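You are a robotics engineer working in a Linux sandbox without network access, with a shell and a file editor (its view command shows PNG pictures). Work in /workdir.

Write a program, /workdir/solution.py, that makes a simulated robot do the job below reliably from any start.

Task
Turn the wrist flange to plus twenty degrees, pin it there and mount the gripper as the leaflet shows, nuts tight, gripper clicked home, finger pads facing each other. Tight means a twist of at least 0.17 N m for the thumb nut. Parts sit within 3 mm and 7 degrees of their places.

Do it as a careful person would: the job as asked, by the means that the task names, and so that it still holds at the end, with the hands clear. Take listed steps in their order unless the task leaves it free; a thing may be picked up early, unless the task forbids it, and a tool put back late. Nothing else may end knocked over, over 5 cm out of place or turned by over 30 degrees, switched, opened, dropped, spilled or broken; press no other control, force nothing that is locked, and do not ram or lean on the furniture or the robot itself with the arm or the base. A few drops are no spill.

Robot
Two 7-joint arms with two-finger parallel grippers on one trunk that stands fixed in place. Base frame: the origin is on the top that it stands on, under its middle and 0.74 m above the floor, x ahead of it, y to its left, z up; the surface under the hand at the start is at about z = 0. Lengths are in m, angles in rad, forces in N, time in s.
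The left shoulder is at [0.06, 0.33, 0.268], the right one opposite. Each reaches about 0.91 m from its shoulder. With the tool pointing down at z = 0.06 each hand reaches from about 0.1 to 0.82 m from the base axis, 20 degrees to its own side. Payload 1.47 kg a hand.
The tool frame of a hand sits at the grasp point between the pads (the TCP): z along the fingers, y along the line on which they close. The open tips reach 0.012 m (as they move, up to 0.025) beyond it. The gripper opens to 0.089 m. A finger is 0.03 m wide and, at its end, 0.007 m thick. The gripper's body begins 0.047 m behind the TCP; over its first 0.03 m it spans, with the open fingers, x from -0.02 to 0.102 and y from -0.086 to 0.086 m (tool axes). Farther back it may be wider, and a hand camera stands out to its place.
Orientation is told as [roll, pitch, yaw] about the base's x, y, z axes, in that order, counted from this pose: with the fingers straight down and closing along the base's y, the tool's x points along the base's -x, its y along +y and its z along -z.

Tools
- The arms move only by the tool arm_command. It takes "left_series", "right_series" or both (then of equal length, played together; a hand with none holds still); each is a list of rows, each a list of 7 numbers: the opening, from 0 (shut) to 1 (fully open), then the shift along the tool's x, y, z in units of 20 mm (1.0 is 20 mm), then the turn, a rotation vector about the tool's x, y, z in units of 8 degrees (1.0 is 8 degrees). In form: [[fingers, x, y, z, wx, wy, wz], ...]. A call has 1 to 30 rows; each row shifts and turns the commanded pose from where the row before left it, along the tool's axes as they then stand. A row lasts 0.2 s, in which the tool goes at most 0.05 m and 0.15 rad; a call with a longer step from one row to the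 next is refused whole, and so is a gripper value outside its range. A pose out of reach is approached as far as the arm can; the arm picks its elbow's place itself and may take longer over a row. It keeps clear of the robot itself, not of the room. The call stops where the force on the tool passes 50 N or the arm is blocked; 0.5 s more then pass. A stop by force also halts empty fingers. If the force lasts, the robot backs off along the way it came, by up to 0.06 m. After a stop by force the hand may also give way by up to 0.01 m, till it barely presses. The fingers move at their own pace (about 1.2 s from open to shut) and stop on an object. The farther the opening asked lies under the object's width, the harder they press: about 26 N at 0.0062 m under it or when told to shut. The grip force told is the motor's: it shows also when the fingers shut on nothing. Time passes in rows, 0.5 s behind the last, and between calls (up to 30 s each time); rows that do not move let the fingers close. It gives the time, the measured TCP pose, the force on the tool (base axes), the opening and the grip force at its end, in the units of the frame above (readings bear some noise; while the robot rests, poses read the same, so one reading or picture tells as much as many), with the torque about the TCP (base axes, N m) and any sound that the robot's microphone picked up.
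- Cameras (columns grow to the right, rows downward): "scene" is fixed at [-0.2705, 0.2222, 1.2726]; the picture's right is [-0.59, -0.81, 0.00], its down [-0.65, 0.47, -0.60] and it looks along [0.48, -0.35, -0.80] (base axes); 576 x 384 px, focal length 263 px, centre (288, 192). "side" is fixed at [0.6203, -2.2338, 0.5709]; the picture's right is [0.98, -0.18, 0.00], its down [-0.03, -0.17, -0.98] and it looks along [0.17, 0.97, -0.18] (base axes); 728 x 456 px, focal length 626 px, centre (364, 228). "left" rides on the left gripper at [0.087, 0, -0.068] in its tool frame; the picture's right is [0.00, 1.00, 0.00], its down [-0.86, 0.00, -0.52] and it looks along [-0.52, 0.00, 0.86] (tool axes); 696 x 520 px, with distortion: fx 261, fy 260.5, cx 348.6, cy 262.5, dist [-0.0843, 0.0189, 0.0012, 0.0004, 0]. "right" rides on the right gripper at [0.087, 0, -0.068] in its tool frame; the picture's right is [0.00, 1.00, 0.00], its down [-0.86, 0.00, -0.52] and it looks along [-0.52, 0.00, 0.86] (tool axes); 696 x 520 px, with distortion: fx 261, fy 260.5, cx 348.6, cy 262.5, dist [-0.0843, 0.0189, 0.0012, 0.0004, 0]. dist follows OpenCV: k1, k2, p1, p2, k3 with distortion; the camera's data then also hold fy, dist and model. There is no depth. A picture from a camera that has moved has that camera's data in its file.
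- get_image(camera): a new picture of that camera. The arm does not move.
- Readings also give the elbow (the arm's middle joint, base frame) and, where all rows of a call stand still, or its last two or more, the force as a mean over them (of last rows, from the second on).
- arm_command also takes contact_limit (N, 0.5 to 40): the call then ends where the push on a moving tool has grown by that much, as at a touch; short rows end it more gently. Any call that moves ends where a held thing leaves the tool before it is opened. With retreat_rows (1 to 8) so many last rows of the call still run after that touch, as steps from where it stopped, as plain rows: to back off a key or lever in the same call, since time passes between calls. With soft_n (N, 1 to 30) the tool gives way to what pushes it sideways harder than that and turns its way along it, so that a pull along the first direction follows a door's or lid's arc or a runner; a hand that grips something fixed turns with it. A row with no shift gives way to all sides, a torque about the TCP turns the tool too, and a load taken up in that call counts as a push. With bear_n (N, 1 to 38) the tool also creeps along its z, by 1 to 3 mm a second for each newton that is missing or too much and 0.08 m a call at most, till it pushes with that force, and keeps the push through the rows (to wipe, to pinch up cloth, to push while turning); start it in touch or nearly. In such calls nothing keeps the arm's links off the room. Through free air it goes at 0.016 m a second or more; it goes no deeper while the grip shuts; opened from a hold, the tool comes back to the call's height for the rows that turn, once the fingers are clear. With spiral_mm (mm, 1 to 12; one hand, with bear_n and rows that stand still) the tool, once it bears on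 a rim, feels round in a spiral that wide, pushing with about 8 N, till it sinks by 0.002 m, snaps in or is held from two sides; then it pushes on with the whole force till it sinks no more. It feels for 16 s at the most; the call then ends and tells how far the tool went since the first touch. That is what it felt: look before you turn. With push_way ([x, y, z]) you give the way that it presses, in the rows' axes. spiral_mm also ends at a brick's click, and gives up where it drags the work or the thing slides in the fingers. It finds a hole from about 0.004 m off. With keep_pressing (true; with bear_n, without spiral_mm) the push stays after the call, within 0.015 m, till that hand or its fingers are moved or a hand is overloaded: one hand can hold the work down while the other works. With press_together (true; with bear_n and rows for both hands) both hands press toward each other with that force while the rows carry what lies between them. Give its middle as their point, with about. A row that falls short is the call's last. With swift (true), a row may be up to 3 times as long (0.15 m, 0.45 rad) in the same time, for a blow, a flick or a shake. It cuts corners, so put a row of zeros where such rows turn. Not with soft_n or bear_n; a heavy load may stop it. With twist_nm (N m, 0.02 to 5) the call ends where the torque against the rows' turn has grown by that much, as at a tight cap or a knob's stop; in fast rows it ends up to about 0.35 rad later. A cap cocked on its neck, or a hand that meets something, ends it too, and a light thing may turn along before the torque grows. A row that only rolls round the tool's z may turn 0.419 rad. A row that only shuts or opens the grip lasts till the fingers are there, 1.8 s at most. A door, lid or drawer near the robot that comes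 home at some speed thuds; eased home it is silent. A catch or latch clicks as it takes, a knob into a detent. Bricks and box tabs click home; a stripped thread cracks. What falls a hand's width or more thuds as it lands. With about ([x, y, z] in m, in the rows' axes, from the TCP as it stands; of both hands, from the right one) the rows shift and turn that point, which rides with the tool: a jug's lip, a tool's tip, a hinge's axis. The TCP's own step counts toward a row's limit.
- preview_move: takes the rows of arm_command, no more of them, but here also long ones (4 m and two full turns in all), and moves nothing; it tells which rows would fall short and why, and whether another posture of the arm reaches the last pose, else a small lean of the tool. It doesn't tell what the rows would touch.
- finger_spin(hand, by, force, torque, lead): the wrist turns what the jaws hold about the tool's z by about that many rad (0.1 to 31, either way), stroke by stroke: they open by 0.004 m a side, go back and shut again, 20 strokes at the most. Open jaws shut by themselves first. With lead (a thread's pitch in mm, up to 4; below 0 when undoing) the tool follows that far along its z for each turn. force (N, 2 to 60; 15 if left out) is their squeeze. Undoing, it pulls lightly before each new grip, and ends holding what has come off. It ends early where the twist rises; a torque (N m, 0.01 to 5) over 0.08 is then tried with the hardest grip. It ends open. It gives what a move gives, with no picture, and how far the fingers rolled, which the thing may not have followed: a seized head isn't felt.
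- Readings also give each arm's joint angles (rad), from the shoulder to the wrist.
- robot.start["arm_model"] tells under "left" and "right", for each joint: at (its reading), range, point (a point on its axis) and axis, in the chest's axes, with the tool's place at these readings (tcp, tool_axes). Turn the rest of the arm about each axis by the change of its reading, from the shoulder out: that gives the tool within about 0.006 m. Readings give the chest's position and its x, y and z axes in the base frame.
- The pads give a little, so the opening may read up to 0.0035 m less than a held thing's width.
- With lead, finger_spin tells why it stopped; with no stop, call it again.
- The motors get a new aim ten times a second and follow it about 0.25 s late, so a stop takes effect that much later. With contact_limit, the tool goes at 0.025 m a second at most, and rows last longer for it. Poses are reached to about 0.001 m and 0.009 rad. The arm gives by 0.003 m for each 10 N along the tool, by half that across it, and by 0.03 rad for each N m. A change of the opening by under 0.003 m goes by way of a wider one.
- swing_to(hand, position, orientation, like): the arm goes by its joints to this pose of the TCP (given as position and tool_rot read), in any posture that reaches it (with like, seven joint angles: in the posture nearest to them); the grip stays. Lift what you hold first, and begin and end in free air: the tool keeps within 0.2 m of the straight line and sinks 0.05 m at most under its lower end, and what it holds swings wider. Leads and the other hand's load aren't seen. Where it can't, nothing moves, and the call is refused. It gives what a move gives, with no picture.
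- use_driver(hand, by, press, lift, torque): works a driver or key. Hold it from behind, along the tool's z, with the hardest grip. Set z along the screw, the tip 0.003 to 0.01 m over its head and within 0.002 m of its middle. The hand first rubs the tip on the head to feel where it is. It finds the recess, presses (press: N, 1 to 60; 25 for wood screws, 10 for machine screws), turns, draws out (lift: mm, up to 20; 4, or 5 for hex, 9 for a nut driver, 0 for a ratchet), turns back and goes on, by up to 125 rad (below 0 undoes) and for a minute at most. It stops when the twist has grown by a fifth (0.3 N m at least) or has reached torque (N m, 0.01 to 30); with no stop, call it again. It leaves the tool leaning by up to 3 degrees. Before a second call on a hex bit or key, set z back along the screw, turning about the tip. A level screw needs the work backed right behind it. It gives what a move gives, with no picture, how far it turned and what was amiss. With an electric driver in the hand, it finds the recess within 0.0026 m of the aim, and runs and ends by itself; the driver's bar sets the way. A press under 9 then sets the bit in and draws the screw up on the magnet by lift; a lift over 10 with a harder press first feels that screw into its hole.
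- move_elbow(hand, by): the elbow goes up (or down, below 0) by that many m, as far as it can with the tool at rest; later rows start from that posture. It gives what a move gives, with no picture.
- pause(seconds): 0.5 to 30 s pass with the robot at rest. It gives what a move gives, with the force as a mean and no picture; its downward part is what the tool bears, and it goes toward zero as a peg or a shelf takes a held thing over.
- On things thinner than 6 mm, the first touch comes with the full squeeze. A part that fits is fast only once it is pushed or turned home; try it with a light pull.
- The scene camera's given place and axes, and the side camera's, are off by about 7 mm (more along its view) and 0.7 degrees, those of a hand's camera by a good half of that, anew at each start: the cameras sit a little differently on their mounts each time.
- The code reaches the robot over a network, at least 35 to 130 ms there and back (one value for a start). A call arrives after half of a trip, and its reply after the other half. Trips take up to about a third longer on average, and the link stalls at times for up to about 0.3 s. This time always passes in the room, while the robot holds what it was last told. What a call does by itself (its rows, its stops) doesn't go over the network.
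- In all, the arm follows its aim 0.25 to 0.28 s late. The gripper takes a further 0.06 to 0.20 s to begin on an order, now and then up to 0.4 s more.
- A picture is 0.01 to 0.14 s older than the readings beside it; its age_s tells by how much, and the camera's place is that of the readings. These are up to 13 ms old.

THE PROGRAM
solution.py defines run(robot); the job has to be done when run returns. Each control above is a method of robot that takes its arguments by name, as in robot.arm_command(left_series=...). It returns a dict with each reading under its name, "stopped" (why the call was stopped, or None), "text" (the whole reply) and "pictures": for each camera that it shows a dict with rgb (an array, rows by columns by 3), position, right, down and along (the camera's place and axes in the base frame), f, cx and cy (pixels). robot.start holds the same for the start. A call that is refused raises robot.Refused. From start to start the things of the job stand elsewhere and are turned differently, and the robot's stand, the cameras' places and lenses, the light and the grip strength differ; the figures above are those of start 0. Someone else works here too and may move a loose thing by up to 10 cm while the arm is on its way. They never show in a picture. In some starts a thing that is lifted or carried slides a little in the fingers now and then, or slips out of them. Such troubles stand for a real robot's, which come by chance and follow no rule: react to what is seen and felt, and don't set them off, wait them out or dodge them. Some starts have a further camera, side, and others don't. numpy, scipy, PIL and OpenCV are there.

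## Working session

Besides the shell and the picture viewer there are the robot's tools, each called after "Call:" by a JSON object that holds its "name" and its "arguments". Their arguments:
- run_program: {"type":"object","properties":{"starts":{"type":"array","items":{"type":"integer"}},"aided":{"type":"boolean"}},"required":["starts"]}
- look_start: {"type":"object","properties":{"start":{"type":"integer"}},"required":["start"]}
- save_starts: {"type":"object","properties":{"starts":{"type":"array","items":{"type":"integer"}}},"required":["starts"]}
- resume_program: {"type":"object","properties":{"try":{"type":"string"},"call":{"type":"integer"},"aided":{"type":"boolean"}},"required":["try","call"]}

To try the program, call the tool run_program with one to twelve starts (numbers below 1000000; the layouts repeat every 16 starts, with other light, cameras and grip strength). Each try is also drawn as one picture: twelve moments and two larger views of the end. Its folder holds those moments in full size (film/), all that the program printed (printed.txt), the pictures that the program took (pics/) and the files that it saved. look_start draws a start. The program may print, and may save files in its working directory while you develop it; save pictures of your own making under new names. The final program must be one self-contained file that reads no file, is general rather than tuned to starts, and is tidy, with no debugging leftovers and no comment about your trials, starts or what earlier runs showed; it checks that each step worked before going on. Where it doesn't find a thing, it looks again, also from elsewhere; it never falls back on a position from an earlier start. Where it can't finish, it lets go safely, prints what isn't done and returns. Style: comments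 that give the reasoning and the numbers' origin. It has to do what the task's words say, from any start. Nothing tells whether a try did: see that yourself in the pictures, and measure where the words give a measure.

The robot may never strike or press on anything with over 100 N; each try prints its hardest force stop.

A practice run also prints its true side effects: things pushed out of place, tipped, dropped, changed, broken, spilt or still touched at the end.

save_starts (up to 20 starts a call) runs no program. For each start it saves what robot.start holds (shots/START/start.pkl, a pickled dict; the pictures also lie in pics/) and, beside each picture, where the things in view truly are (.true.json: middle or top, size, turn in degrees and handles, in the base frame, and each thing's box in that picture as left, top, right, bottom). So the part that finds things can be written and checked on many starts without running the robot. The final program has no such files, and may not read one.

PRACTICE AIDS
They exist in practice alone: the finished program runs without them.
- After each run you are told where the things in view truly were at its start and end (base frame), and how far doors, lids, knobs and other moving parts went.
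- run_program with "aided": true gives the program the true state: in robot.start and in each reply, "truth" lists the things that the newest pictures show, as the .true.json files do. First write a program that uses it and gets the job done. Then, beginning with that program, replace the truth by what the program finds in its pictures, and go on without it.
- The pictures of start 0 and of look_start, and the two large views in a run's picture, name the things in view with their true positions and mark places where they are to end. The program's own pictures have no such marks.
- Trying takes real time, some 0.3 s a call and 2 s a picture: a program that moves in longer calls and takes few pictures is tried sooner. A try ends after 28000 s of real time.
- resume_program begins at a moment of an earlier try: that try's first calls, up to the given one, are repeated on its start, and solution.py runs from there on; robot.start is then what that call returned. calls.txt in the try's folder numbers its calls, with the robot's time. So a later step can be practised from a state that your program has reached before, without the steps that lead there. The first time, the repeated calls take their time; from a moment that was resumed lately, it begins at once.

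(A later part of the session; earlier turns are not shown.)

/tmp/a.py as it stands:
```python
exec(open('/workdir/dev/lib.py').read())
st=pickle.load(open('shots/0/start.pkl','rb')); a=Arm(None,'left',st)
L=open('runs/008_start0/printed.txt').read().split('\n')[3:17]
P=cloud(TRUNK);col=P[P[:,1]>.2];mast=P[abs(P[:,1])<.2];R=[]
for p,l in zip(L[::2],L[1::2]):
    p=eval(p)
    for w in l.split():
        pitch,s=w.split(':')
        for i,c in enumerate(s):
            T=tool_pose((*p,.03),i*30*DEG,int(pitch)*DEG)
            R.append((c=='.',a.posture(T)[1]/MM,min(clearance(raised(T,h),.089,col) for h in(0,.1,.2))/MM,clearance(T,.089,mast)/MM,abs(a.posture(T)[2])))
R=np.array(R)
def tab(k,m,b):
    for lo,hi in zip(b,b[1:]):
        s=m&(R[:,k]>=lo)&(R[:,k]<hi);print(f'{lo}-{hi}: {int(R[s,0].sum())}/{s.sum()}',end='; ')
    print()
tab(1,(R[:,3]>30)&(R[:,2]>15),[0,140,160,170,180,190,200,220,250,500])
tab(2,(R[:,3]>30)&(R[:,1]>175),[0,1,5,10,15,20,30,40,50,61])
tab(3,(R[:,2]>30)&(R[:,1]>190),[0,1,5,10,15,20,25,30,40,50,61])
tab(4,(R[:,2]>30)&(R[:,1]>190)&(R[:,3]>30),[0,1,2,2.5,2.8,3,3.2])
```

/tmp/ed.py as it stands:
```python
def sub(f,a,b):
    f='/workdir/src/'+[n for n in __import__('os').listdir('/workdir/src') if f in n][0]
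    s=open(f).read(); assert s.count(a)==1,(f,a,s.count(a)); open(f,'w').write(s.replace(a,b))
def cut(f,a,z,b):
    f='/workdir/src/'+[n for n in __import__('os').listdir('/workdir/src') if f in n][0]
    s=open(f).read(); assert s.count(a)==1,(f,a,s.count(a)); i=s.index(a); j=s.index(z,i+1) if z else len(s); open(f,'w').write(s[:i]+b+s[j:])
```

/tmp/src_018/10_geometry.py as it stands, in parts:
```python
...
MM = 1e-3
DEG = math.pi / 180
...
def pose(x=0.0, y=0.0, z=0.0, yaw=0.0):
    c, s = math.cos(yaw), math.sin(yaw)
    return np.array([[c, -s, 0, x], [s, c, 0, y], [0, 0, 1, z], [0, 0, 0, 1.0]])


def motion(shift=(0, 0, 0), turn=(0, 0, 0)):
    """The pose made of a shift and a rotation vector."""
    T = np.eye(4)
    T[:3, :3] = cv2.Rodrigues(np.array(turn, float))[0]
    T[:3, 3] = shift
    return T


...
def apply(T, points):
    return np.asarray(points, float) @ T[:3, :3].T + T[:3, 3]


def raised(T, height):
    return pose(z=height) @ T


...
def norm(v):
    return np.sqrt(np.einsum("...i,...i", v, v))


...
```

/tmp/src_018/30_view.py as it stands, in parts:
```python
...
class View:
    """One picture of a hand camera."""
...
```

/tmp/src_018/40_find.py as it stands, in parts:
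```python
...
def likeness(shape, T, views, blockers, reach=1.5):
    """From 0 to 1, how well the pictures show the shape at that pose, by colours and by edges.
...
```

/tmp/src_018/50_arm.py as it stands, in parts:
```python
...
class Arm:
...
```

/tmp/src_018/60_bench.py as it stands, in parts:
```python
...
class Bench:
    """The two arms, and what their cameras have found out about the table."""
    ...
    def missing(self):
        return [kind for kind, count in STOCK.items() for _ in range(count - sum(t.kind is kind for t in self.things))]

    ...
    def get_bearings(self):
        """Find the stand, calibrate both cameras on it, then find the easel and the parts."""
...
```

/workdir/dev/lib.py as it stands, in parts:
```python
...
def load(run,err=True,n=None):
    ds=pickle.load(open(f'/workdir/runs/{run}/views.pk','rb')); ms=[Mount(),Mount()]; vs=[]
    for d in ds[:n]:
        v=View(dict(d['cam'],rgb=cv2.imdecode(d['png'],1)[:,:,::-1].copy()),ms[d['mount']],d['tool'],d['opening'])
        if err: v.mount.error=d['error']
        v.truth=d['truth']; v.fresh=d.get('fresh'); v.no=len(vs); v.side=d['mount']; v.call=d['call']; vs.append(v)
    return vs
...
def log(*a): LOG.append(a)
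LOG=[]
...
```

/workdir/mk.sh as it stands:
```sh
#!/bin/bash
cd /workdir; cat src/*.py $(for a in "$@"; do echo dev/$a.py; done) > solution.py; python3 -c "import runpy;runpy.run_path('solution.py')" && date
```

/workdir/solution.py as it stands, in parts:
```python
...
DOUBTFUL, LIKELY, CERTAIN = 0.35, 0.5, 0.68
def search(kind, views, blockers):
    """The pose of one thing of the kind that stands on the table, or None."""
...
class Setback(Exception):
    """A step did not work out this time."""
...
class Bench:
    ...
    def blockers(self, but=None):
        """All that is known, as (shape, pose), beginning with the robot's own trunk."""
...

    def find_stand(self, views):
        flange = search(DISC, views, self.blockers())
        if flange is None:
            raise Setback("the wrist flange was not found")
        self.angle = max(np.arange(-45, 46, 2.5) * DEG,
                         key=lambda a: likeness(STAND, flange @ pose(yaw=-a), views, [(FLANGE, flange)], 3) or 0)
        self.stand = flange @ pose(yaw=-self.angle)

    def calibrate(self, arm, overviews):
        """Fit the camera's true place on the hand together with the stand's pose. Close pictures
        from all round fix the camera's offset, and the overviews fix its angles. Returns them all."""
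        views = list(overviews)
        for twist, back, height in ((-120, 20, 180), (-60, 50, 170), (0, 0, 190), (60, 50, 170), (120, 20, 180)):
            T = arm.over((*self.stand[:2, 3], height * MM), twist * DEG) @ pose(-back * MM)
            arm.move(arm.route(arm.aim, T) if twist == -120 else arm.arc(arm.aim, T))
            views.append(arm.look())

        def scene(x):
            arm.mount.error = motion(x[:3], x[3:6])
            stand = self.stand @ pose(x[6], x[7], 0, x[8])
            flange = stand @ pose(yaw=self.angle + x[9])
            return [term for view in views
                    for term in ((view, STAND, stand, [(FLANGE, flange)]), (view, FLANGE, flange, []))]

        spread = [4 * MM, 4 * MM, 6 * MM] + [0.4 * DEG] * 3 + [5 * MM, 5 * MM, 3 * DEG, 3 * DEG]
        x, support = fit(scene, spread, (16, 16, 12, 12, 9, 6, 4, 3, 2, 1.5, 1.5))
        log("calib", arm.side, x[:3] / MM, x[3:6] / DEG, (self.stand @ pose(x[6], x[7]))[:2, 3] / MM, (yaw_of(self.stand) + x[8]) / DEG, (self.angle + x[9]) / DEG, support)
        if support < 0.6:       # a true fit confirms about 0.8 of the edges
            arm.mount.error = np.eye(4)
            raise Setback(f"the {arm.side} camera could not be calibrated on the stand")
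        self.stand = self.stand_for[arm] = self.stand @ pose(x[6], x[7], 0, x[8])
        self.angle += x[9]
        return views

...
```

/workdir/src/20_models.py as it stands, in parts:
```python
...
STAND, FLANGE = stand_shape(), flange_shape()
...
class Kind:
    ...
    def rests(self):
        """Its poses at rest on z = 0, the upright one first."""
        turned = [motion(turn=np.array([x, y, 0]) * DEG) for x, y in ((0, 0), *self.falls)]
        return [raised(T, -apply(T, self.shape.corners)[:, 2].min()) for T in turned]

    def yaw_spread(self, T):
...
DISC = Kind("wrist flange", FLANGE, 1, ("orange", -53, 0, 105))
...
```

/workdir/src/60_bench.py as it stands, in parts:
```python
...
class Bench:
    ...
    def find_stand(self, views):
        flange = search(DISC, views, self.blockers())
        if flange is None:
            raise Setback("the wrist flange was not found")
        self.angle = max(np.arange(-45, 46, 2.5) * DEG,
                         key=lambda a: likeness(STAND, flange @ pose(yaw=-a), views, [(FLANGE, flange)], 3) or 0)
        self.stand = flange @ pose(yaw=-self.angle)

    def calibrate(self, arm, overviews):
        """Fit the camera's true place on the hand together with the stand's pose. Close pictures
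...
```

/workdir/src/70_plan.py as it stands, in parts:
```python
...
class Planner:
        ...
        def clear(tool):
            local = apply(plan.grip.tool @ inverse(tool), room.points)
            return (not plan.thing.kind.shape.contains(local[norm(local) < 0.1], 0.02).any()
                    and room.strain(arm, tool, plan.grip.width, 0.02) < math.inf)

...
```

Call:
{"name": "run_program", "arguments": {"starts": [0,1,2,3,5,6,8,9,11,12], "aided": true}}

```text
start 0: the program ran to its end; ended at 173 s after 103 calls; force stops 0; side effects: none; picture: runs/019_start0/film.png
truly, at the start (base frame, m): index pin middle [0.337, 0.138, 0.024], turned -129.0 degrees; dowel middle [0.27, 0.165, 0.033], turned -109.0 degrees; adapter plate middle [0.095, 0.183, 0.011], turned -6.0 degrees; gripper finger middle [0.193, 0.107, 0.024], turned -105.0 degrees; gripper finger middle [0.318, -0.193, 0.024], turned -137.0 degrees; thumb nut middle [0.371, 0.025, 0.01], turned -166.0 degrees; thumb nut middle [0.209, -0.111, 0.01], turned 178.0 degrees; air gripper middle [0.378, -0.239, 0.03], turned 79.0 degrees; leaflet middle [0.507, 0.078, 0.133], turned -93.0 degrees; wrist flange middle [0.277, 0.01, 0.102], turned to -0.0 degrees (shut -45.0, open 45.0); pin block middle [0.276, 0.183, 0.015], turned -109.0 degrees
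truly, at the end (base frame, m): index pin middle [0.337, 0.138, 0.024], turned -129.0 degrees; dowel middle [0.27, 0.165, 0.033], turned -109.0 degrees; adapter plate middle [0.095, 0.183, 0.011], turned -6.0 degrees; gripper finger middle [0.193, 0.107, 0.024], turned -105.0 degrees; gripper finger middle [0.318, -0.193, 0.024], turned -137.0 degrees; thumb nut middle [0.371, 0.025, 0.01], turned -166.0 degrees; thumb nut middle [0.209, -0.111, 0.01], turned 178.0 degrees; air gripper middle [0.378, -0.239, 0.03], turned 79.0 degrees
truly, parts that move: wrist flange turns from -45 (shut) to 45 (open) degrees: -0 at the start, -0 to -0 on the way, -0 at the end
Setback: the wrist flange was not found.
Setback: the wrist flange was not found.
Setback: the wrist flange was not found.
Setback: the wrist flange was not found.
Setback: the wrist flange was not found.
Setback: the wrist flange was not found.
Setback: the wrist flange was not found.
Setback: the wrist flange was not found.
Setback: the wrist flange was not found.
Setback: the wrist flange was not found.
Not done: find the stand and the parts; turn the flange to +20 degrees; fit the index pin; fit the dowel; fit the adapter plate; fit the first thumb nut; fit the second thumb nut; fit the air gripper; fit the first gripper finger; fit the second gripper finger; make sure that the gripper is clicked home.

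start 1: the program ran to its end; ended at 201 s after 104 calls; force stops 0; side effects: none; picture: runs/019_start1/film.png
truly, at the start (base frame, m): index pin middle [0.342, -0.041, 0.024], turned -143.0 degrees; dowel middle [0.266, 0.218, 0.033], turned -96.0 degrees; adapter plate middle [0.37, 0.225, 0.011], turned 168.0 degrees; gripper finger middle [0.34, -0.254, 0.024], turned -37.0 degrees; gripper finger middle [0.099, -0.058, 0.024], turned 134.0 degrees; thumb nut middle [0.359, -0.132, 0.01], turned 79.0 degrees; thumb nut middle [0.099, 0.015, 0.01], turned 83.0 degrees; air gripper middle [0.233, -0.079, 0.03], turned -99.0 degrees; leaflet middle [0.546, 0.019, 0.133], turned -90.0 degrees; pin block middle [0.268, 0.238, 0.015], turned -96.0 degrees; wrist flange middle [0.227, 0.06, 0.102], turned to -0.0 degrees (shut -45.0, open 45.0)
truly, at the end (base frame, m): index pin middle [0.342, -0.041, 0.024], turned -143.0 degrees; dowel middle [0.266, 0.218, 0.033], turned -96.0 degrees; adapter plate middle [0.37, 0.225, 0.011], turned 168.0 degrees; gripper finger middle [0.34, -0.254, 0.024], turned -37.0 degrees; gripper finger middle [0.099, -0.058, 0.024], turned 134.0 degrees; thumb nut middle [0.359, -0.132, 0.01], turned 79.0 degrees; thumb nut middle [0.099, 0.015, 0.01], turned 83.0 degrees; air gripper middle [0.233, -0.079, 0.03], turned -99.0 degrees
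truly, parts that move: wrist flange turns from -45 (shut) to 45 (open) degrees: -0 at the start, -0 to -0 on the way, -0 at the end
Setback: the wrist flange was not found.
Setback: the wrist flange was not found.
Setback: the wrist flange was not found.
Setback: the wrist flange was not found.
Setback: the wrist flange was not found.
Setback: the wrist flange was not found.
Setback: the wrist flange was not found.
Setback: the wrist flange was not found.
Setback: the wrist flange was not found.
Setback: the wrist flange was not found.
Not done: find the stand and the parts; turn the flange to +20 degrees; fit the index pin; fit the dowel; fit the adapter plate; fit the first thumb nut; fit the second thumb nut; fit the air gripper; fit the first gripper finger; fit the second gripper finger; make sure that the gripper is clicked home.

start 2: the program ran to its end; ended at 239 s after 112 calls; force stops 5, the hardest at 61 N; side effects: none; picture: runs/019_start2/film.png
truly, at the start (base frame, m): index pin middle [0.278, -0.03, 0.024], turned -15.0 degrees; dowel middle [0.344, 0.259, 0.033], turned -119.0 degrees; adapter plate middle [0.425, 0.123, 0.011], turned 116.0 degrees; gripper finger middle [0.201, -0.156, 0.024], turned -41.0 degrees; gripper finger middle [0.216, -0.044, 0.024], turned 11.0 degrees; thumb nut middle [0.295, -0.183, 0.01], turned 71.0 degrees; thumb nut middle [0.22, 0.005, 0.01], turned 136.0 degrees; air gripper middle [0.268, -0.275, 0.03], turned -64.0 degrees; wrist flange middle [0.277, 0.11, 0.102], turned to -0.0 degrees (shut -45.0, open 45.0); pin block middle [0.353, 0.276, 0.015], turned -119.0 degrees; leaflet middle [0.595, 0.148, 0.133], turned -90.0 degrees
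truly, at the end (base frame, m): index pin middle [0.278, -0.03, 0.024], turned -15.0 degrees; dowel middle [0.344, 0.259, 0.033], turned -119.0 degrees; adapter plate middle [0.425, 0.123, 0.011], turned 116.0 degrees; gripper finger middle [0.201, -0.156, 0.024], turned -41.0 degrees; gripper finger middle [0.216, -0.044, 0.024], turned 11.0 degrees; thumb nut middle [0.295, -0.183, 0.01], turned 71.0 degrees; thumb nut middle [0.22, 0.005, 0.01], turned 136.0 degrees; air gripper middle [0.268, -0.275, 0.03], turned -64.0 degrees
truly, parts that move: wrist flange turns from -45 (shut) to 45 (open) degrees: -0 at the start, -0 to -0 on the way, -0 at the end
Setback: the wrist flange was not found.
Setback: the left arm was stopped on its way.
Setback: the left arm was stopped on its way.
Setback: the wrist flange was not found.
Setback: the left arm was stopped on its way.
Setback: the wrist flange was not found.
Setback: the left arm was stopped on its way.
Setback: the wrist flange was not found.
Setback: the left arm was stopped on its way.
Setback: the wrist flange was not found.
Not done: find the stand and the parts; turn the flange to +20 degrees; fit the index pin; fit the dowel; fit the adapter plate; fit the first thumb nut; fit the second thumb nut; fit the air gripper; fit the first gripper finger; fit the second gripper finger; make sure that the gripper is clicked home.

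start 3: the program ran to its end; ended at 213 s after 110 calls; force stops 2, the hardest at 64 N; side effects: none; picture: runs/019_start3/film.png
truly, at the start (base frame, m): index pin middle [0.135, 0.218, 0.024], turned -48.0 degrees; dowel middle [0.306, 0.167, 0.033], turned -105.0 degrees; adapter plate middle [0.086, 0.082, 0.011], turned -74.0 degrees; gripper finger middle [0.168, -0.238, 0.024], turned 173.0 degrees; gripper finger middle [0.391, -0.202, 0.024], turned 167.0 degrees; thumb nut middle [0.325, -0.056, 0.01], turned 167.0 degrees; thumb nut middle [0.118, -0.209, 0.01], turned -132.0 degrees; air gripper middle [0.252, -0.225, 0.03], turned -173.0 degrees; leaflet middle [0.531, 0.143, 0.133], turned -99.0 degrees; wrist flange middle [0.227, 0.01, 0.102], turned to -0.0 degrees (shut -45.0, open 45.0); pin block middle [0.311, 0.186, 0.015], turned -105.0 degrees
truly, at the end (base frame, m): index pin middle [0.135, 0.218, 0.024], turned -48.0 degrees; dowel middle [0.306, 0.167, 0.033], turned -105.0 degrees; adapter plate middle [0.086, 0.082, 0.011], turned -74.0 degrees; gripper finger middle [0.168, -0.238, 0.024], turned 173.0 degrees; gripper finger middle [0.391, -0.202, 0.024], turned 167.0 degrees; thumb nut middle [0.325, -0.056, 0.01], turned 167.0 degrees; thumb nut middle [0.118, -0.209, 0.01], turned -132.0 degrees; air gripper middle [0.252, -0.225, 0.03], turned -173.0 degrees
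truly, parts that move: wrist flange turns from -45 (shut) to 45 (open) degrees: -0 at the start, -0 to -0 on the way, -0 at the end
Setback: the left arm was stopped on its way.
Setback: the wrist flange was not found.
Setback: the wrist flange was not found.
Setback: the wrist flange was not found.
Setback: the wrist flange was not found.
Setback: the left arm was stopped on its way.
Setback: the wrist flange was not found.
Setback: the left arm was stopped on its way.
Setback: the wrist flange was not found.
Setback: the wrist flange was not found.
Not done: find the stand and the parts; turn the flange to +20 degrees; fit the index pin; fit the dowel; fit the adapter plate; fit the first thumb nut; fit the second thumb nut; fit the air gripper; fit the first gripper finger; fit the second gripper finger; make sure that the gripper is clicked home.

start 5: the program ran to its end; ended at 225 s after 104 calls; force stops 1, the hardest at 50 N; side effects: none; picture: runs/019_start5/film.png
truly, at the start (base frame, m): index pin middle [0.368, 0.178, 0.024], turned 86.0 degrees; dowel middle [0.271, 0.183, 0.033], turned -96.0 degrees; adapter plate middle [0.34, 0.317, 0.011], turned 94.0 degrees; gripper finger middle [0.27, -0.199, 0.024], turned 169.0 degrees; gripper finger middle [0.402, -0.113, 0.024], turned 164.0 degrees; thumb nut middle [0.083, 0.063, 0.01], turned 11.0 degrees; thumb nut middle [0.12, 0.11, 0.01], turned 159.0 degrees; air gripper middle [0.362, 0.059, 0.03], turned -61.0 degrees; leaflet middle [0.546, 0.096, 0.133], turned -92.0 degrees; wrist flange middle [0.227, 0.06, 0.102], turned to -0.0 degrees (shut -45.0, open 45.0); pin block middle [0.274, 0.203, 0.015], turned -96.0 degrees
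truly, at the end (base frame, m): index pin middle [0.368, 0.178, 0.024], turned 86.0 degrees; dowel middle [0.271, 0.183, 0.033], turned -96.0 degrees; adapter plate middle [0.34, 0.317, 0.011], turned 94.0 degrees; gripper finger middle [0.27, -0.199, 0.024], turned 169.0 degrees; gripper finger middle [0.402, -0.113, 0.024], turned 164.0 degrees; thumb nut middle [0.083, 0.063, 0.01], turned 11.0 degrees; thumb nut middle [0.12, 0.11, 0.01], turned 159.0 degrees; air gripper middle [0.362, 0.059, 0.03], turned -61.0 degrees
truly, parts that move: wrist flange turns from -45 (shut) to 45 (open) degrees: -0 at the start, -0 to -0 on the way, -0 at the end
Setback: the wrist flange was not found.
Setback: the wrist flange was not found.
Setback: the wrist flange was not found.
Setback: the wrist flange was not found.
Setback: the wrist flange was not found.
Setback: the left arm was stopped on its way.
Setback: the wrist flange was not found.
Setback: the wrist flange was not found.
Setback: the wrist flange was not found.
Setback: the wrist flange was not found.
Not done: find the stand and the parts; turn the flange to +20 degrees; fit the index pin; fit the dowel; fit the adapter plate; fit the first thumb nut; fit the second thumb nut; fit the air gripper; fit the first gripper finger; fit the second gripper finger; make sure that the gripper is clicked home.

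start 6: the program ran to its end; ended at 235 s after 115 calls; force stops 1, the hardest at 67 N; side effects: none; picture: runs/019_start6/film.png
truly, at the start (base frame, m): index pin middle [0.376, 0.074, 0.024], turned -63.0 degrees; dowel middle [0.304, 0.257, 0.033], turned -56.0 degrees; adapter plate middle [0.305, -0.048, 0.011], turned -128.0 degrees; gripper finger middle [0.45, -0.072, 0.024], turned 120.0 degrees; gripper finger middle [0.204, -0.039, 0.024], turned -77.0 degrees; thumb nut middle [0.436, 0.271, 0.01], turned -89.0 degrees; thumb nut middle [0.111, -0.084, 0.01], turned 109.0 degrees; air gripper middle [0.412, 0.196, 0.03], turned 147.0 degrees; wrist flange middle [0.277, 0.11, 0.102], turned to -0.0 degrees (shut -45.0, open 45.0); leaflet middle [0.592, 0.161, 0.133], turned -86.0 degrees; pin block middle [0.293, 0.273, 0.015], turned -56.0 degrees
truly, at the end (base frame, m): index pin middle [0.376, 0.074, 0.024], turned -63.0 degrees; dowel middle [0.304, 0.257, 0.033], turned -56.0 degrees; adapter plate middle [0.305, -0.048, 0.011], turned -128.0 degrees; gripper finger middle [0.45, -0.072, 0.024], turned 120.0 degrees; gripper finger middle [0.204, -0.039, 0.024], turned -77.0 degrees; thumb nut middle [0.436, 0.271, 0.01], turned -89.0 degrees; thumb nut middle [0.111, -0.084, 0.01], turned 109.0 degrees; air gripper middle [0.412, 0.196, 0.03], turned 147.0 degrees
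truly, parts that move: wrist flange turns from -45 (shut) to 45 (open) degrees: -0 at the start, -0 to -0 on the way, -0 at the end
Setback: the wrist flange was not found.
Setback: the left arm was stopped on its way.
Setback: the wrist flange was not found.
Setback: the wrist flange was not found.
Setback: the wrist flange was not found.
Setback: the wrist flange was not found.
Setback: the wrist flange was not found.
Setback: the left camera could not be calibrated on the stand.
Setback: the wrist flange was not found.
Setback: the wrist flange was not found.
Not done: find the stand and the parts; turn the flange to +20 degrees; fit the index pin; fit the dowel; fit the adapter plate; fit the first thumb nut; fit the second thumb nut; fit the air gripper; fit the first gripper finger; fit the second gripper finger; make sure that the gripper is clicked home.

start 8: the program ran to its end; ended at 198 s after 103 calls; force stops 0; side effects: none; picture: runs/019_start8/film.png
truly, at the start (base frame, m): index pin middle [0.326, -0.014, 0.024], turned -152.0 degrees; dowel middle [0.151, 0.167, 0.033], turned -70.0 degrees; adapter plate middle [0.296, 0.238, 0.011], turned -8.0 degrees; gripper finger middle [0.206, -0.293, 0.024], turned 165.0 degrees; gripper finger middle [0.258, -0.205, 0.024], turned 59.0 degrees; thumb nut middle [0.348, -0.064, 0.01], turned -92.0 degrees; thumb nut middle [0.12, 0.017, 0.01], turned -120.0 degrees; air gripper middle [0.018, -0.16, 0.03], turned 55.0 degrees; leaflet middle [0.543, 0.103, 0.133], turned -90.0 degrees; wrist flange middle [0.227, 0.01, 0.102], turned to -0.0 degrees (shut -45.0, open 45.0); pin block middle [0.145, 0.186, 0.015], turned -70.0 degrees
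truly, at the end (base frame, m): index pin middle [0.326, -0.014, 0.024], turned -152.0 degrees; dowel middle [0.151, 0.167, 0.033], turned -70.0 degrees; adapter plate middle [0.296, 0.238, 0.011], turned -8.0 degrees; gripper finger middle [0.206, -0.293, 0.024], turned 165.0 degrees; gripper finger middle [0.258, -0.205, 0.024], turned 59.0 degrees; thumb nut middle [0.348, -0.064, 0.01], turned -92.0 degrees; thumb nut middle [0.12, 0.017, 0.01], turned -120.0 degrees; air gripper middle [0.018, -0.16, 0.03], turned 55.0 degrees
truly, parts that move: wrist flange turns from -45 (shut) to 45 (open) degrees: -0 at the start, -0 to -0 on the way, -0 at the end
Setback: the wrist flange was not found.
Setback: the wrist flange was not found.
Setback: the wrist flange was not found.
Setback: the wrist flange was not found.
Setback: the wrist flange was not found.
Setback: the wrist flange was not found.
Setback: the wrist flange was not found.
Setback: the wrist flange was not found.
Setback: the wrist flange was not found.
Setback: the wrist flange was not found.
Not done: find the stand and the parts; turn the flange to +20 degrees; fit the index pin; fit the dowel; fit the adapter plate; fit the first thumb nut; fit the second thumb nut; fit the air gripper; fit the first gripper finger; fit the second gripper finger; make sure that the gripper is clicked home.

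start 9: the program ran to its end; ended at 234 s after 126 calls; force stops 0; side effects: none; picture: runs/019_start9/film.png
truly, at the start (base frame, m): index pin middle [0.378, 0.277, 0.024], turned -42.0 degrees; dowel middle [0.174, 0.188, 0.033], turned -123.0 degrees; adapter plate middle [0.384, 0.15, 0.011], turned 51.0 degrees; gripper finger middle [0.385, -0.135, 0.024], turned 77.0 degrees; gripper finger middle [0.317, -0.139, 0.024], turned 104.0 degrees; thumb nut middle [0.139, 0.118, 0.01], turned -142.0 degrees; thumb nut middle [0.238, -0.095, 0.01], turned 27.0 degrees; air gripper middle [0.162, -0.252, 0.03], turned 86.0 degrees; wrist flange middle [0.277, 0.01, 0.102], turned to -0.0 degrees (shut -45.0, open 45.0); pin block middle [0.185, 0.205, 0.015], turned -123.0 degrees; leaflet middle [0.604, 0.01, 0.133], turned -90.0 degrees
truly, at the end (base frame, m): index pin middle [0.378, 0.277, 0.024], turned -42.0 degrees; adapter plate middle [0.384, 0.15, 0.011], turned 51.0 degrees; gripper finger middle [0.385, -0.135, 0.024], turned 77.0 degrees; gripper finger middle [0.317, -0.139, 0.024], turned 104.0 degrees; thumb nut middle [0.139, 0.118, 0.01], turned -142.0 degrees; thumb nut middle [0.238, -0.095, 0.01], turned 27.0 degrees; air gripper middle [0.162, -0.252, 0.03], turned 86.0 degrees
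truly, parts that move: wrist flange turns from -45 (shut) to 45 (open) degrees: -0 at the start, -0 to -0 on the way, -0 at the end
Setback: the wrist flange was not found.
Setback: the wrist flange was not found.
Setback: the wrist flange was not found.
Setback: the wrist flange was not found.
Setback: the wrist flange was not found.
Setback: the wrist flange was not found.
Setback: the left camera could not be calibrated on the stand.
Setback: the wrist flange was not found.
Setback: the wrist flange was not found.
Setback: the left camera could not be calibrated on the stand.
Not done: find the stand and the parts; turn the flange to +20 degrees; fit the index pin; fit the dowel; fit the adapter plate; fit the first thumb nut; fit the second thumb nut; fit the air gripper; fit the first gripper finger; fit the second gripper finger; make sure that the gripper is clicked home.

start 11: the program ran to its end; ended at 205 s after 113 calls; force stops 0; side effects: none; picture: runs/019_start11/film.png
truly, at the start (base frame, m): index pin middle [0.36, 0.186, 0.024], turned 161.0 degrees; dowel middle [0.22, 0.039, 0.033], turned -66.0 degrees; adapter plate middle [0.311, 0.091, 0.011], turned 73.0 degrees; gripper finger middle [0.264, -0.422, 0.024], turned -140.0 degrees; thumb nut middle [0.405, -0.066, 0.01], turned -66.0 degrees; thumb nut middle [0.311, -0.422, 0.01], turned -118.0 degrees; air gripper middle [0.289, -0.275, 0.03], turned -124.0 degrees; wrist flange middle [0.227, -0.09, 0.102], turned to -0.0 degrees (shut -45.0, open 45.0); leaflet middle [0.545, -0.1, 0.133], turned -89.0 degrees; pin block middle [0.211, 0.057, 0.015], turned -66.0 degrees
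truly, at the end (base frame, m): index pin middle [0.36, 0.186, 0.024], turned 161.0 degrees; dowel middle [0.22, 0.039, 0.033], turned -66.0 degrees; adapter plate middle [0.311, 0.091, 0.011], turned 73.0 degrees; gripper finger middle [0.264, -0.422, 0.024], turned -140.0 degrees; gripper finger middle [0.122, -0.031, 0.024], turned 44.0 degrees; thumb nut middle [0.405, -0.066, 0.01], turned -66.0 degrees; thumb nut middle [0.311, -0.422, 0.01], turned -118.0 degrees; air gripper middle [0.289, -0.275, 0.03], turned -124.0 degrees
truly, parts that move: wrist flange turns from -45 (shut) to 45 (open) degrees: -0 at the start, -0 to -0 on the way, -0 at the end
Setback: the wrist flange was not found.
Setback: the wrist flange was not found.
Setback: the wrist flange was not found.
Setback: the wrist flange was not found.
Setback: the left camera could not be calibrated on the stand.
Setback: the wrist flange was not found.
Setback: the wrist flange was not found.
Setback: the wrist flange was not found.
Setback: the wrist flange was not found.
Setback: the wrist flange was not found.
Not done: find the stand and the parts; turn the flange to +20 degrees; fit the index pin; fit the dowel; fit the adapter plate; fit the first thumb nut; fit the second thumb nut; fit the air gripper; fit the first gripper finger; fit the second gripper finger; make sure that the gripper is clicked home.

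start 12: the program ran to its end; ended at 197 s after 104 calls; force stops 1, the hardest at 58 N; side effects: none; picture: runs/019_start12/film.png
truly, at the start (base frame, m): index pin middle [0.142, 0.04, 0.024], turned 70.0 degrees; dowel middle [0.286, 0.131, 0.033], turned -63.0 degrees; adapter plate middle [0.171, 0.3, 0.011], turned -87.0 degrees; gripper finger middle [0.236, -0.155, 0.024], turned 107.0 degrees; gripper finger middle [0.17, -0.297, 0.024], turned -129.0 degrees; thumb nut middle [0.227, -0.357, 0.01], turned 108.0 degrees; thumb nut middle [0.306, -0.26, 0.01], turned -68.0 degrees; air gripper middle [0.419, -0.133, 0.03], turned 101.0 degrees; wrist flange middle [0.277, 0.01, 0.102], turned to -0.0 degrees (shut -45.0, open 45.0); leaflet middle [0.576, 0.097, 0.133], turned -93.0 degrees; pin block middle [0.277, 0.149, 0.015], turned -63.0 degrees
truly, at the end (base frame, m): index pin middle [0.142, 0.04, 0.024], turned 70.0 degrees; dowel middle [0.286, 0.131, 0.033], turned -63.0 degrees; adapter plate middle [0.171, 0.3, 0.011], turned -87.0 degrees; gripper finger middle [0.236, -0.155, 0.024], turned 107.0 degrees; gripper finger middle [0.17, -0.297, 0.024], turned -129.0 degrees; thumb nut middle [0.227, -0.357, 0.01], turned 108.0 degrees; thumb nut middle [0.306, -0.26, 0.01], turned -68.0 degrees; air gripper middle [0.419, -0.133, 0.03], turned 101.0 degrees
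truly, parts that move: wrist flange turns from -45 (shut) to 45 (open) degrees: -0 at the start, -0 to -0 on the way, -0 at the end
Setback: the wrist flange was not found.
Setback: the wrist flange was not found.
Setback: the wrist flange was not found.
Setback: the wrist flange was not found.
Setback: the wrist flange was not found.
Setback: the wrist flange was not found.
Setback: the left arm was stopped on its way.
Setback: the wrist flange was not found.
Setback: the wrist flange was not found.
Setback: the wrist flange was not found.
Not done: find the stand and the parts; turn the flange to +20 degrees; fit the index pin; fit the dowel; fit the adapter plate; fit the first thumb nut; fit the second thumb nut; fit the air gripper; fit the first gripper finger; fit the second gripper finger; make sure that the gripper is clicked home.
```

```bash
cd /workdir && head -8 runs/019_start2/log.txt | cut -c1-200; grep -h -B3 'stopped' runs/019_start{2,6,12}/log.txt | cut -c1-220 | head -24; python3 - <<'E'
exec(open('/workdir/dev/lib.py').read())
print(DISC.rests[0])
E
```

```text
[0 0s v-1] DROPS ['index pin', 'gripper finger', 'thumb nut']
[11 22s v3]   candidate wrist flange 0.28 [ 265.82 -336.65  -95.  ] -115.48 1.0
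[11 22s v3]   candidate wrist flange 0.44 [555.8  252.07 -95.  ] -140.96 1.0
[11 22s v3]   candidate wrist flange 0.44 [298.99 124.85 -95.  ] -1.04 1.0
[11 22s v3]   candidate wrist flange 0.42 [558.78 253.39 -95.  ] -60.42 1.0
[11 22s v3] SETBACK the wrist flange was not found [ 0.76 -0.87  0.15  2.51  0.12  1.49 -0.63]
[21 41s v7]   candidate wrist flange 0.26 [ 253.21 -338.41  -95.  ] -125.15 1.0
[21 41s v7]   candidate wrist flange 0.44 [554.88 249.51 -95.  ] -148.04 1.0
[21 41s v7]   candidate wrist flange 0.44 [554.88 249.51 -95.  ] -148.04 1.0
[21 41s v7]   candidate wrist flange 0.59 [617.81  47.71 -95.  ] -3.04 1.0
[21 41s v7]   candidate wrist flange 0.41 [284.71 133.12 -95.  ] 9.93 1.0
[22 51s v7]    > arm_command stopped in row 16 (left hand): the force on the tool passed its limit at 59 N (the readings are from after the stop); the commanded pose is now the measured one
[22 51s v7] SETBACK the left arm was stopped on its way [ 0.55  0.57 -0.16  1.2   0.14  1.29 -2.19]
--
[33 66s v11]   candidate wrist flange 0.44 [561.65 261.37 -95.  ] -138.8 1.0
[33 66s v11]   candidate wrist flange 0.43 [299.21 124.71 -95.  ] -1.69 1.0
[33 66s v11]   candidate wrist flange 0.52 [609.47  69.85 -95.  ] 20.18 1.0
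[34 76s v11]    > arm_command stopped in row 17 (left hand): the force on the tool passed its limit at 61 N (the readings are from after the stop); the commanded pose is now the measured one
[34 76s v11] SETBACK the left arm was stopped on its way [ 0.6   0.49 -0.25  1.32  0.15  1.24 -2.21]
--
[55 109s v19]   candidate wrist flange 0.42 [560.67 261.74 -95.  ] -139.9 1.0
[55 109s v19]   candidate wrist flange 0.44 [298.93 124.64 -95.  ] 1.61 1.0
[55 109s v19]   candidate wrist flange 0.59 [620.25  65.38 -95.  ] -1.79 1.0
[56 119s v19]    > arm_command stopped in row 17 (left hand): the force on the tool passed its limit at 53 N (the readings are from after the stop); the commanded pose is now the measured one
[56 119s v19] SETBACK the left arm was stopped on its way [ 0.57  0.57 -0.23  1.2   0.15  1.32 -2.2 ]
--
[77 153s v27]   candidate wrist flange 0.54 [607.08  62.78 -95.  ] -13.74 1.0
[77 153s v27]   candidate wrist flange 0.44 [560.3  273.04 -95.  ] -137.58 1.0
[77 153s v27]   candidate wrist flange 0.43 [299.04 124.43 -95.  ] -0.84 1.0
[78 164s v27]    > arm_command stopped in row 16 (left hand): the force on the tool passed its limit at 60 N (the readings are from after the stop); the commanded pose is now the measured one
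[78 164s v27] SETBACK the left arm was stopped on its way [ 0.63  0.49 -0.29  1.32  0.17  1.23 -2.23]
--
[[ 1.     0.     0.     0.   ]
 [ 0.     1.     0.     0.   ]
 [ 0.     0.     1.    -0.095]
 [ 0.     0.     0.     1.   ]]
```

```bash
cd /workdir && python3 - <<'E'
exec(open('/tmp/ed.py').read())
sub('models','''        turned = [motion(turn=np.array([x, y, 0]) * DEG) for x, y in ((0, 0), *self.falls)]
        return [raised(T, -apply(T, self.shape.corners)[:, 2].min()) for T in turned]
''','''        turned = [motion(turn=np.array([x, y, 0]) * DEG) for x, y in self.falls]
        return [np.eye(4)] + [raised(T, -apply(T, self.shape.corners)[:, 2].min()) for T in turned]
''')
sub('bench','''        self.stand = flange @ pose(yaw=-self.angle)
''','''        self.stand = flange @ pose(yaw=-self.angle)
        log("stand", likeness(FLANGE, flange, views, []), likeness(STAND, self.stand, views, [(FLANGE, flange)], 3))
''')
E
cat > /tmp/replay.py <<'E'
exec(open('/workdir/dev/lib.py').read())
cv2.setNumThreads(1)
class R:
    Refused=Exception
    start=pickle.load(open('/workdir/shots/0/start.pkl','rb'))
def fol(s,path,*a,**k): s.aim=path[-1]; return True
Arm.follow=fol; Arm.straighten=lambda s:None
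for run in sys.argv[1:]:
    ds=pickle.load(open(f'/workdir/runs/{run}/views.pk','rb'))[:18]; tr=ds[-1]['truth']
    def look(s):
        d=ds.pop(0); return View(dict(d['cam'],rgb=cv2.imdecode(d['png'],1)[:,:,::-1].copy()),s.mount,d['tool'],d['opening'])
    Arm.look=look; LOG.clear(); b=Bench(R); t0=time.time()
    try: b.get_bearings()
    except Setback as e: print(e)
    err=[min(norm((t.pose[:3,3]-u['centre'])[:2]) for u in tr[t.kind.name])/MM for t in b.things] if tr else [0]
    print(run,'missing',[k.name for k in b.missing()],'maxerr %.1f'%max(err),'%.0fs'%(time.time()-t0),[np.round(l[1:],2) for l in LOG if l[0]=='stand'],[round(l[2],2) for l in LOG if l[0]=='  candidate' and l[1]=='wrist flange'],flush=True)
E
(python3 /tmp/replay.py 018_start{0,1,2,3,4,5,6,7} > /tmp/o1.txt 2>&1 &); python3 /tmp/replay.py 018_start{10,13} 017_start{36,39,41,43,47,48} > /tmp/o2.txt 2>&1; sleep 10; cat /tmp/o1.txt /tmp/o2.txt
```

```text
018_start0 missing [] maxerr 1.8 18s [array([0.75, 0.84])] [0.75]
018_start1 missing [] maxerr 1.8 19s [array([0.59, 0.72])] [0.61, 0.17, 0, 0]
018_start2 missing [] maxerr 2.5 21s [array([0.75, 0.79])] [0.75]
018_start3 missing [] maxerr 1.6 18s [array([0.76, 0.82])] [0.76]
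018_start4 missing [] maxerr 2.1 20s [array([0.66, 0.74])] [0.66, 0.21, 0.41, 0.2]
018_start5 missing [] maxerr 1.7 17s [array([0.8 , 0.77])] [0.78]
018_start6 missing [] maxerr 2.2 16s [array([0.79, 0.78])] [0.79]
018_start7 missing [] maxerr 2.1 16s [array([0.83, 0.77])] [0.83]
018_start10 missing [] maxerr 2.3 18s [array([0.78, 0.81])] [0.78]
018_start13 missing [] maxerr 1.6 16s [array([0.86, 0.83])] [0.86]
017_start36 missing [] maxerr 0.0 20s [array([0.67, 0.66])] [0.67, 0.19, 0, 0]
017_start39 missing [] maxerr 0.0 18s [array([0.8, 0.8])] [0.8]
017_start41 missing [] maxerr 0.0 17s [array([0.78, 0.86])] [0.78]
017_start43 missing [] maxerr 0.0 16s [array([0.86, 0.81])] [0.86]
017_start47 missing [] maxerr 0.0 16s [array([0.74, 0.78])] [0.74]
017_start48 missing [] maxerr 0.0 17s [array([0.75, 0.78])] [0.75]
```

```bash
cd /workdir && python3 - <<'E'
exec(open('/tmp/ed.py').read())
cut('bench','    def find_stand(self','    def calibrate','''    def find_stand(self, views):
        """Find the flange by its orange tab. The dial under it has to show too, since the leaflet
        bears pictures of the flange."""
        flange = search(DISC, views, self.blockers())
        if flange is None:
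            raise Setback("the wrist flange was not found")
        score, self.angle = max((likeness(STAND, flange @ pose(yaw=-angle), views, [(FLANGE, flange)], 3) or 0, angle)
                                for angle in np.arange(-45, 46, 2.5) * DEG)
        if score < LIKELY:
            raise Setback("the flange's dial was not found")
        self.stand = flange @ pose(yaw=-self.angle)

''')
E
python3 /tmp/replay.py 018_start1 && ./mk.sh debug drop1 && python3 -m pyflakes solution.py 2>&1 | head
```

```text
018_start1 missing [] maxerr 1.8 21s [] [0.61, 0.17, 0, 0]
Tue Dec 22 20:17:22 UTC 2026
python3.13: No module named pyflakes
```

Call:
{"name": "run_program", "arguments": {"starts": [0,1,2,3,5,8], "aided": true}}

```text
start 0: the program ran to its end; ended at 1299 s after 487 calls; force stops 0; side effects: none; picture: runs/020_start0/film.png
truly, at the start (base frame, m): index pin middle [0.337, 0.138, 0.024], turned -129.0 degrees; dowel middle [0.27, 0.165, 0.033], turned -109.0 degrees; adapter plate middle [0.095, 0.183, 0.011], turned -6.0 degrees; gripper finger middle [0.193, 0.107, 0.024], turned -105.0 degrees; gripper finger middle [0.318, -0.193, 0.024], turned -137.0 degrees; thumb nut middle [0.371, 0.025, 0.01], turned -166.0 degrees; thumb nut middle [0.209, -0.111, 0.01], turned 178.0 degrees; air gripper middle [0.378, -0.239, 0.03], turned 79.0 degrees; leaflet middle [0.507, 0.078, 0.133], turned -93.0 degrees; wrist flange middle [0.277, 0.01, 0.102], turned to -0.0 degrees (shut -45.0, open 45.0); pin block middle [0.276, 0.183, 0.015], turned -109.0 degrees
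truly, at the end (base frame, m): index pin middle [0.227, -0.009, 0.109], turned 95.0 degrees; adapter plate middle [0.281, 0.01, 0.12], turned -71.0 degrees; gripper finger middle [0.266, 0.005, 0.195], turned -70.0 degrees; gripper finger middle [0.295, 0.015, 0.195], turned 110.0 degrees; thumb nut middle [0.291, -0.021, 0.13], turned 118.0 degrees; thumb nut middle [0.269, 0.041, 0.13], turned -111.0 degrees; air gripper middle [0.281, 0.01, 0.151], turned 110.0 degrees
truly, parts that move: wrist flange turns from -45 (shut) to 45 (open) degrees: -0 at the start, -0.4 to 20.1 on the way, 19.4 at the end
Setback: induced.
Setback: the index pin had to be set down for another grip.
Setback: the left arm was stopped on its way.
Setback: induced.
Setback: the left arm was stopped on its way.
Setback: induced.
The gripper is mounted.

start 1: the program ran to its end; ended at 1288 s after 519 calls; force stops 0; side effects: none; picture: runs/020_start1/film.png
truly, at the start (base frame, m): index pin middle [0.342, -0.041, 0.024], turned -143.0 degrees; dowel middle [0.266, 0.218, 0.033], turned -96.0 degrees; adapter plate middle [0.37, 0.225, 0.011], turned 168.0 degrees; gripper finger middle [0.34, -0.254, 0.024], turned -37.0 degrees; gripper finger middle [0.099, -0.058, 0.024], turned 134.0 degrees; thumb nut middle [0.359, -0.132, 0.01], turned 79.0 degrees; thumb nut middle [0.099, 0.015, 0.01], turned 83.0 degrees; air gripper middle [0.233, -0.079, 0.03], turned -99.0 degrees; leaflet middle [0.546, 0.019, 0.133], turned -90.0 degrees; pin block middle [0.268, 0.238, 0.015], turned -96.0 degrees; wrist flange middle [0.227, 0.06, 0.102], turned to -0.0 degrees (shut -45.0, open 45.0)
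truly, at the end (base frame, m): index pin middle [0.178, 0.041, 0.109], turned -152.0 degrees; adapter plate middle [0.23, 0.06, 0.12], turned -69.0 degrees; gripper finger middle [0.216, 0.055, 0.195], turned -70.0 degrees; gripper finger middle [0.245, 0.066, 0.195], turned 111.0 degrees; thumb nut middle [0.242, 0.029, 0.13], turned -80.0 degrees; thumb nut middle [0.218, 0.091, 0.13], turned -166.0 degrees; air gripper middle [0.23, 0.06, 0.151], turned -69.0 degrees
truly, parts that move: wrist flange turns from -45 (shut) to 45 (open) degrees: -0 at the start, -0.4 to 21.2 on the way, 20.6 at the end
Setback: induced.
Setback: the right arm was stopped on its way.
Setback: the right arm was stopped on its way.
Setback: the thumb nut had to be set down for another grip.
Setback: induced.
Setback: the gripper finger had to be set down for another grip.
The gripper is mounted.

start 2: the program ran to its end; ended at 1217 s after 556 calls; force stops 0; side effects: none; picture: runs/020_start2/film.png
truly, at the start (base frame, m): index pin middle [0.278, -0.03, 0.024], turned -15.0 degrees; dowel middle [0.344, 0.259, 0.033], turned -119.0 degrees; adapter plate middle [0.425, 0.123, 0.011], turned 116.0 degrees; gripper finger middle [0.201, -0.156, 0.024], turned -41.0 degrees; gripper finger middle [0.216, -0.044, 0.024], turned 11.0 degrees; thumb nut middle [0.295, -0.183, 0.01], turned 71.0 degrees; thumb nut middle [0.22, 0.005, 0.01], turned 136.0 degrees; air gripper middle [0.268, -0.275, 0.03], turned -64.0 degrees; wrist flange middle [0.277, 0.11, 0.102], turned to -0.0 degrees (shut -45.0, open 45.0); pin block middle [0.353, 0.276, 0.015], turned -119.0 degrees; leaflet middle [0.595, 0.148, 0.133], turned -90.0 degrees
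truly, at the end (base frame, m): index pin middle [0.227, 0.091, 0.109], turned 144.0 degrees; dowel middle [0.293, 0.115, 0.11], turned -148.0 degrees; adapter plate middle [0.28, 0.11, 0.12], turned -70.0 degrees; gripper finger middle [0.201, -0.156, 0.024], turned -41.0 degrees; gripper finger middle [0.216, -0.044, 0.024], turned 11.0 degrees; thumb nut middle [0.718, -0.331, 0.01], turned -1.0 degrees; thumb nut middle [0.268, 0.141, 0.13], turned 153.0 degrees; air gripper middle [0.268, -0.275, 0.03], turned -64.0 degrees
truly, parts that move: wrist flange turns from -45 (shut) to 45 (open) degrees: -0 at the start, -0 to 20.4 on the way, 20.4 at the end
Setback: it found no way there; nothing moved.
Setback: induced.
Setback: the index pin did not go home.
Setback: induced.
Setback: things have moved round the thumb nut.
Setback: the thumb nut was not found.
Setback: the thumb nut does not show where it was put.
Setback: the thumb nut was not found.
Setback: the thumb nut was not found.
Setback: the thumb nut was not found.
Setback: the thumb nut was not found.
Setback: the thumb nut was not found.
Setback: the thumb nut was not found.
Setback: the thumb nut was not found.
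Not done: fit the second thumb nut; fit the air gripper; fit the first gripper finger; fit the second gripper finger; make sure that the gripper is clicked home.

start 3: the program ran to its end; ended at 1134 s after 446 calls; force stops 0; side effects: none; picture: runs/020_start3/film.png
truly, at the start (base frame, m): index pin middle [0.135, 0.218, 0.024], turned -48.0 degrees; dowel middle [0.306, 0.167, 0.033], turned -105.0 degrees; adapter plate middle [0.086, 0.082, 0.011], turned -74.0 degrees; gripper finger middle [0.168, -0.238, 0.024], turned 173.0 degrees; gripper finger middle [0.391, -0.202, 0.024], turned 167.0 degrees; thumb nut middle [0.325, -0.056, 0.01], turned 167.0 degrees; thumb nut middle [0.118, -0.209, 0.01], turned -132.0 degrees; air gripper middle [0.252, -0.225, 0.03], turned -173.0 degrees; leaflet middle [0.531, 0.143, 0.133], turned -99.0 degrees; wrist flange middle [0.227, 0.01, 0.102], turned to -0.0 degrees (shut -45.0, open 45.0); pin block middle [0.311, 0.186, 0.015], turned -105.0 degrees
truly, at the end (base frame, m): index pin middle [0.177, -0.009, 0.109], turned -147.0 degrees; adapter plate middle [0.23, 0.01, 0.12], turned -70.0 degrees; gripper finger middle [0.245, 0.015, 0.195], turned 110.0 degrees; gripper finger middle [0.215, 0.004, 0.195], turned -69.0 degrees; thumb nut middle [0.241, -0.021, 0.13], turned -126.0 degrees; thumb nut middle [0.219, 0.041, 0.13], turned -147.0 degrees; air gripper middle [0.23, 0.01, 0.151], turned -70.0 degrees
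truly, parts that move: wrist flange turns from -45 (shut) to 45 (open) degrees: -0 at the start, -0 to 20.7 on the way, 20.3 at the end
Setback: induced.
Setback: the hand did not get down to the thumb nut.
Setback: induced.
Setback: induced.
Setback: the gripper finger had to be set down for another grip.
The gripper is mounted.

start 5: the program ran to its end; ended at 1211 s after 495 calls; force stops 0; side effects: none; picture: runs/020_start5/film.png
truly, at the start (base frame, m): index pin middle [0.368, 0.178, 0.024], turned 86.0 degrees; dowel middle [0.271, 0.183, 0.033], turned -96.0 degrees; adapter plate middle [0.34, 0.317, 0.011], turned 94.0 degrees; gripper finger middle [0.27, -0.199, 0.024], turned 169.0 degrees; gripper finger middle [0.402, -0.113, 0.024], turned 164.0 degrees; thumb nut middle [0.083, 0.063, 0.01], turned 11.0 degrees; thumb nut middle [0.12, 0.11, 0.01], turned 159.0 degrees; air gripper middle [0.362, 0.059, 0.03], turned -61.0 degrees; leaflet middle [0.546, 0.096, 0.133], turned -92.0 degrees; wrist flange middle [0.227, 0.06, 0.102], turned to -0.0 degrees (shut -45.0, open 45.0); pin block middle [0.274, 0.203, 0.015], turned -96.0 degrees
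truly, at the end (base frame, m): index pin middle [0.177, 0.041, 0.109], turned -45.0 degrees; adapter plate middle [0.23, 0.06, 0.12], turned -70.0 degrees; gripper finger middle [0.216, 0.054, 0.195], turned -69.0 degrees; gripper finger middle [0.245, 0.065, 0.195], turned 111.0 degrees; thumb nut middle [0.218, 0.091, 0.13], turned 74.0 degrees; thumb nut middle [0.242, 0.029, 0.13], turned 6.0 degrees; air gripper middle [0.23, 0.06, 0.151], turned -69.0 degrees
truly, parts that move: wrist flange turns from -45 (shut) to 45 (open) degrees: -0 at the start, -0 to 21 on the way, 20.4 at the end
Setback: induced.
Setback: the index pin does not show where it was put.
Setback: induced.
Setback: induced.
Setback: the gripper finger had to be set down for another grip.
The gripper is mounted.

start 8: the program ran to its end; ended at 503 s after 205 calls; force stops 0; side effects: none; picture: runs/020_start8/film.png
truly, at the start (base frame, m): index pin middle [0.326, -0.014, 0.024], turned -152.0 degrees; dowel middle [0.151, 0.167, 0.033], turned -70.0 degrees; adapter plate middle [0.296, 0.238, 0.011], turned -8.0 degrees; gripper finger middle [0.206, -0.293, 0.024], turned 165.0 degrees; gripper finger middle [0.258, -0.205, 0.024], turned 59.0 degrees; thumb nut middle [0.348, -0.064, 0.01], turned -92.0 degrees; thumb nut middle [0.12, 0.017, 0.01], turned -120.0 degrees; air gripper middle [0.018, -0.16, 0.03], turned 55.0 degrees; leaflet middle [0.543, 0.103, 0.133], turned -90.0 degrees; wrist flange middle [0.227, 0.01, 0.102], turned to -0.0 degrees (shut -45.0, open 45.0); pin block middle [0.145, 0.186, 0.015], turned -70.0 degrees
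truly, at the end (base frame, m): index pin middle [0.177, -0.009, 0.109], turned -101.0 degrees; dowel middle [0.197, 0.07, 0.012], turned -70.0 degrees; adapter plate middle [0.296, 0.238, 0.011], turned -8.0 degrees; gripper finger middle [0.206, -0.293, 0.024], turned 165.0 degrees; gripper finger middle [0.258, -0.205, 0.024], turned 59.0 degrees; thumb nut middle [0.348, -0.064, 0.01], turned -92.0 degrees; thumb nut middle [0.12, 0.017, 0.01], turned -120.0 degrees; air gripper middle [0.018, -0.16, 0.03], turned 55.0 degrees
truly, parts that move: wrist flange turns from -45 (shut) to 45 (open) degrees: -0 at the start, -0.7 to 19.7 on the way, 19.6 at the end
Setback: induced.
Setback: the fingers did not close on the dowel.
Setback: the fingers did not close on the dowel.
Setback: no grip of the dowel is in reach.
Setback: no grip of the dowel is in reach.
Setback: no grip of the dowel is in reach.
Setback: no grip of the dowel is in reach.
Setback: no grip of the dowel is in reach.
Setback: no grip of the dowel is in reach.
Setback: no grip of the dowel is in reach.
Not done: fit the dowel; fit the adapter plate; fit the first thumb nut; fit the second thumb nut; fit the air gripper; fit the first gripper finger; fit the second gripper finger; make sure that the gripper is clicked home.
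```

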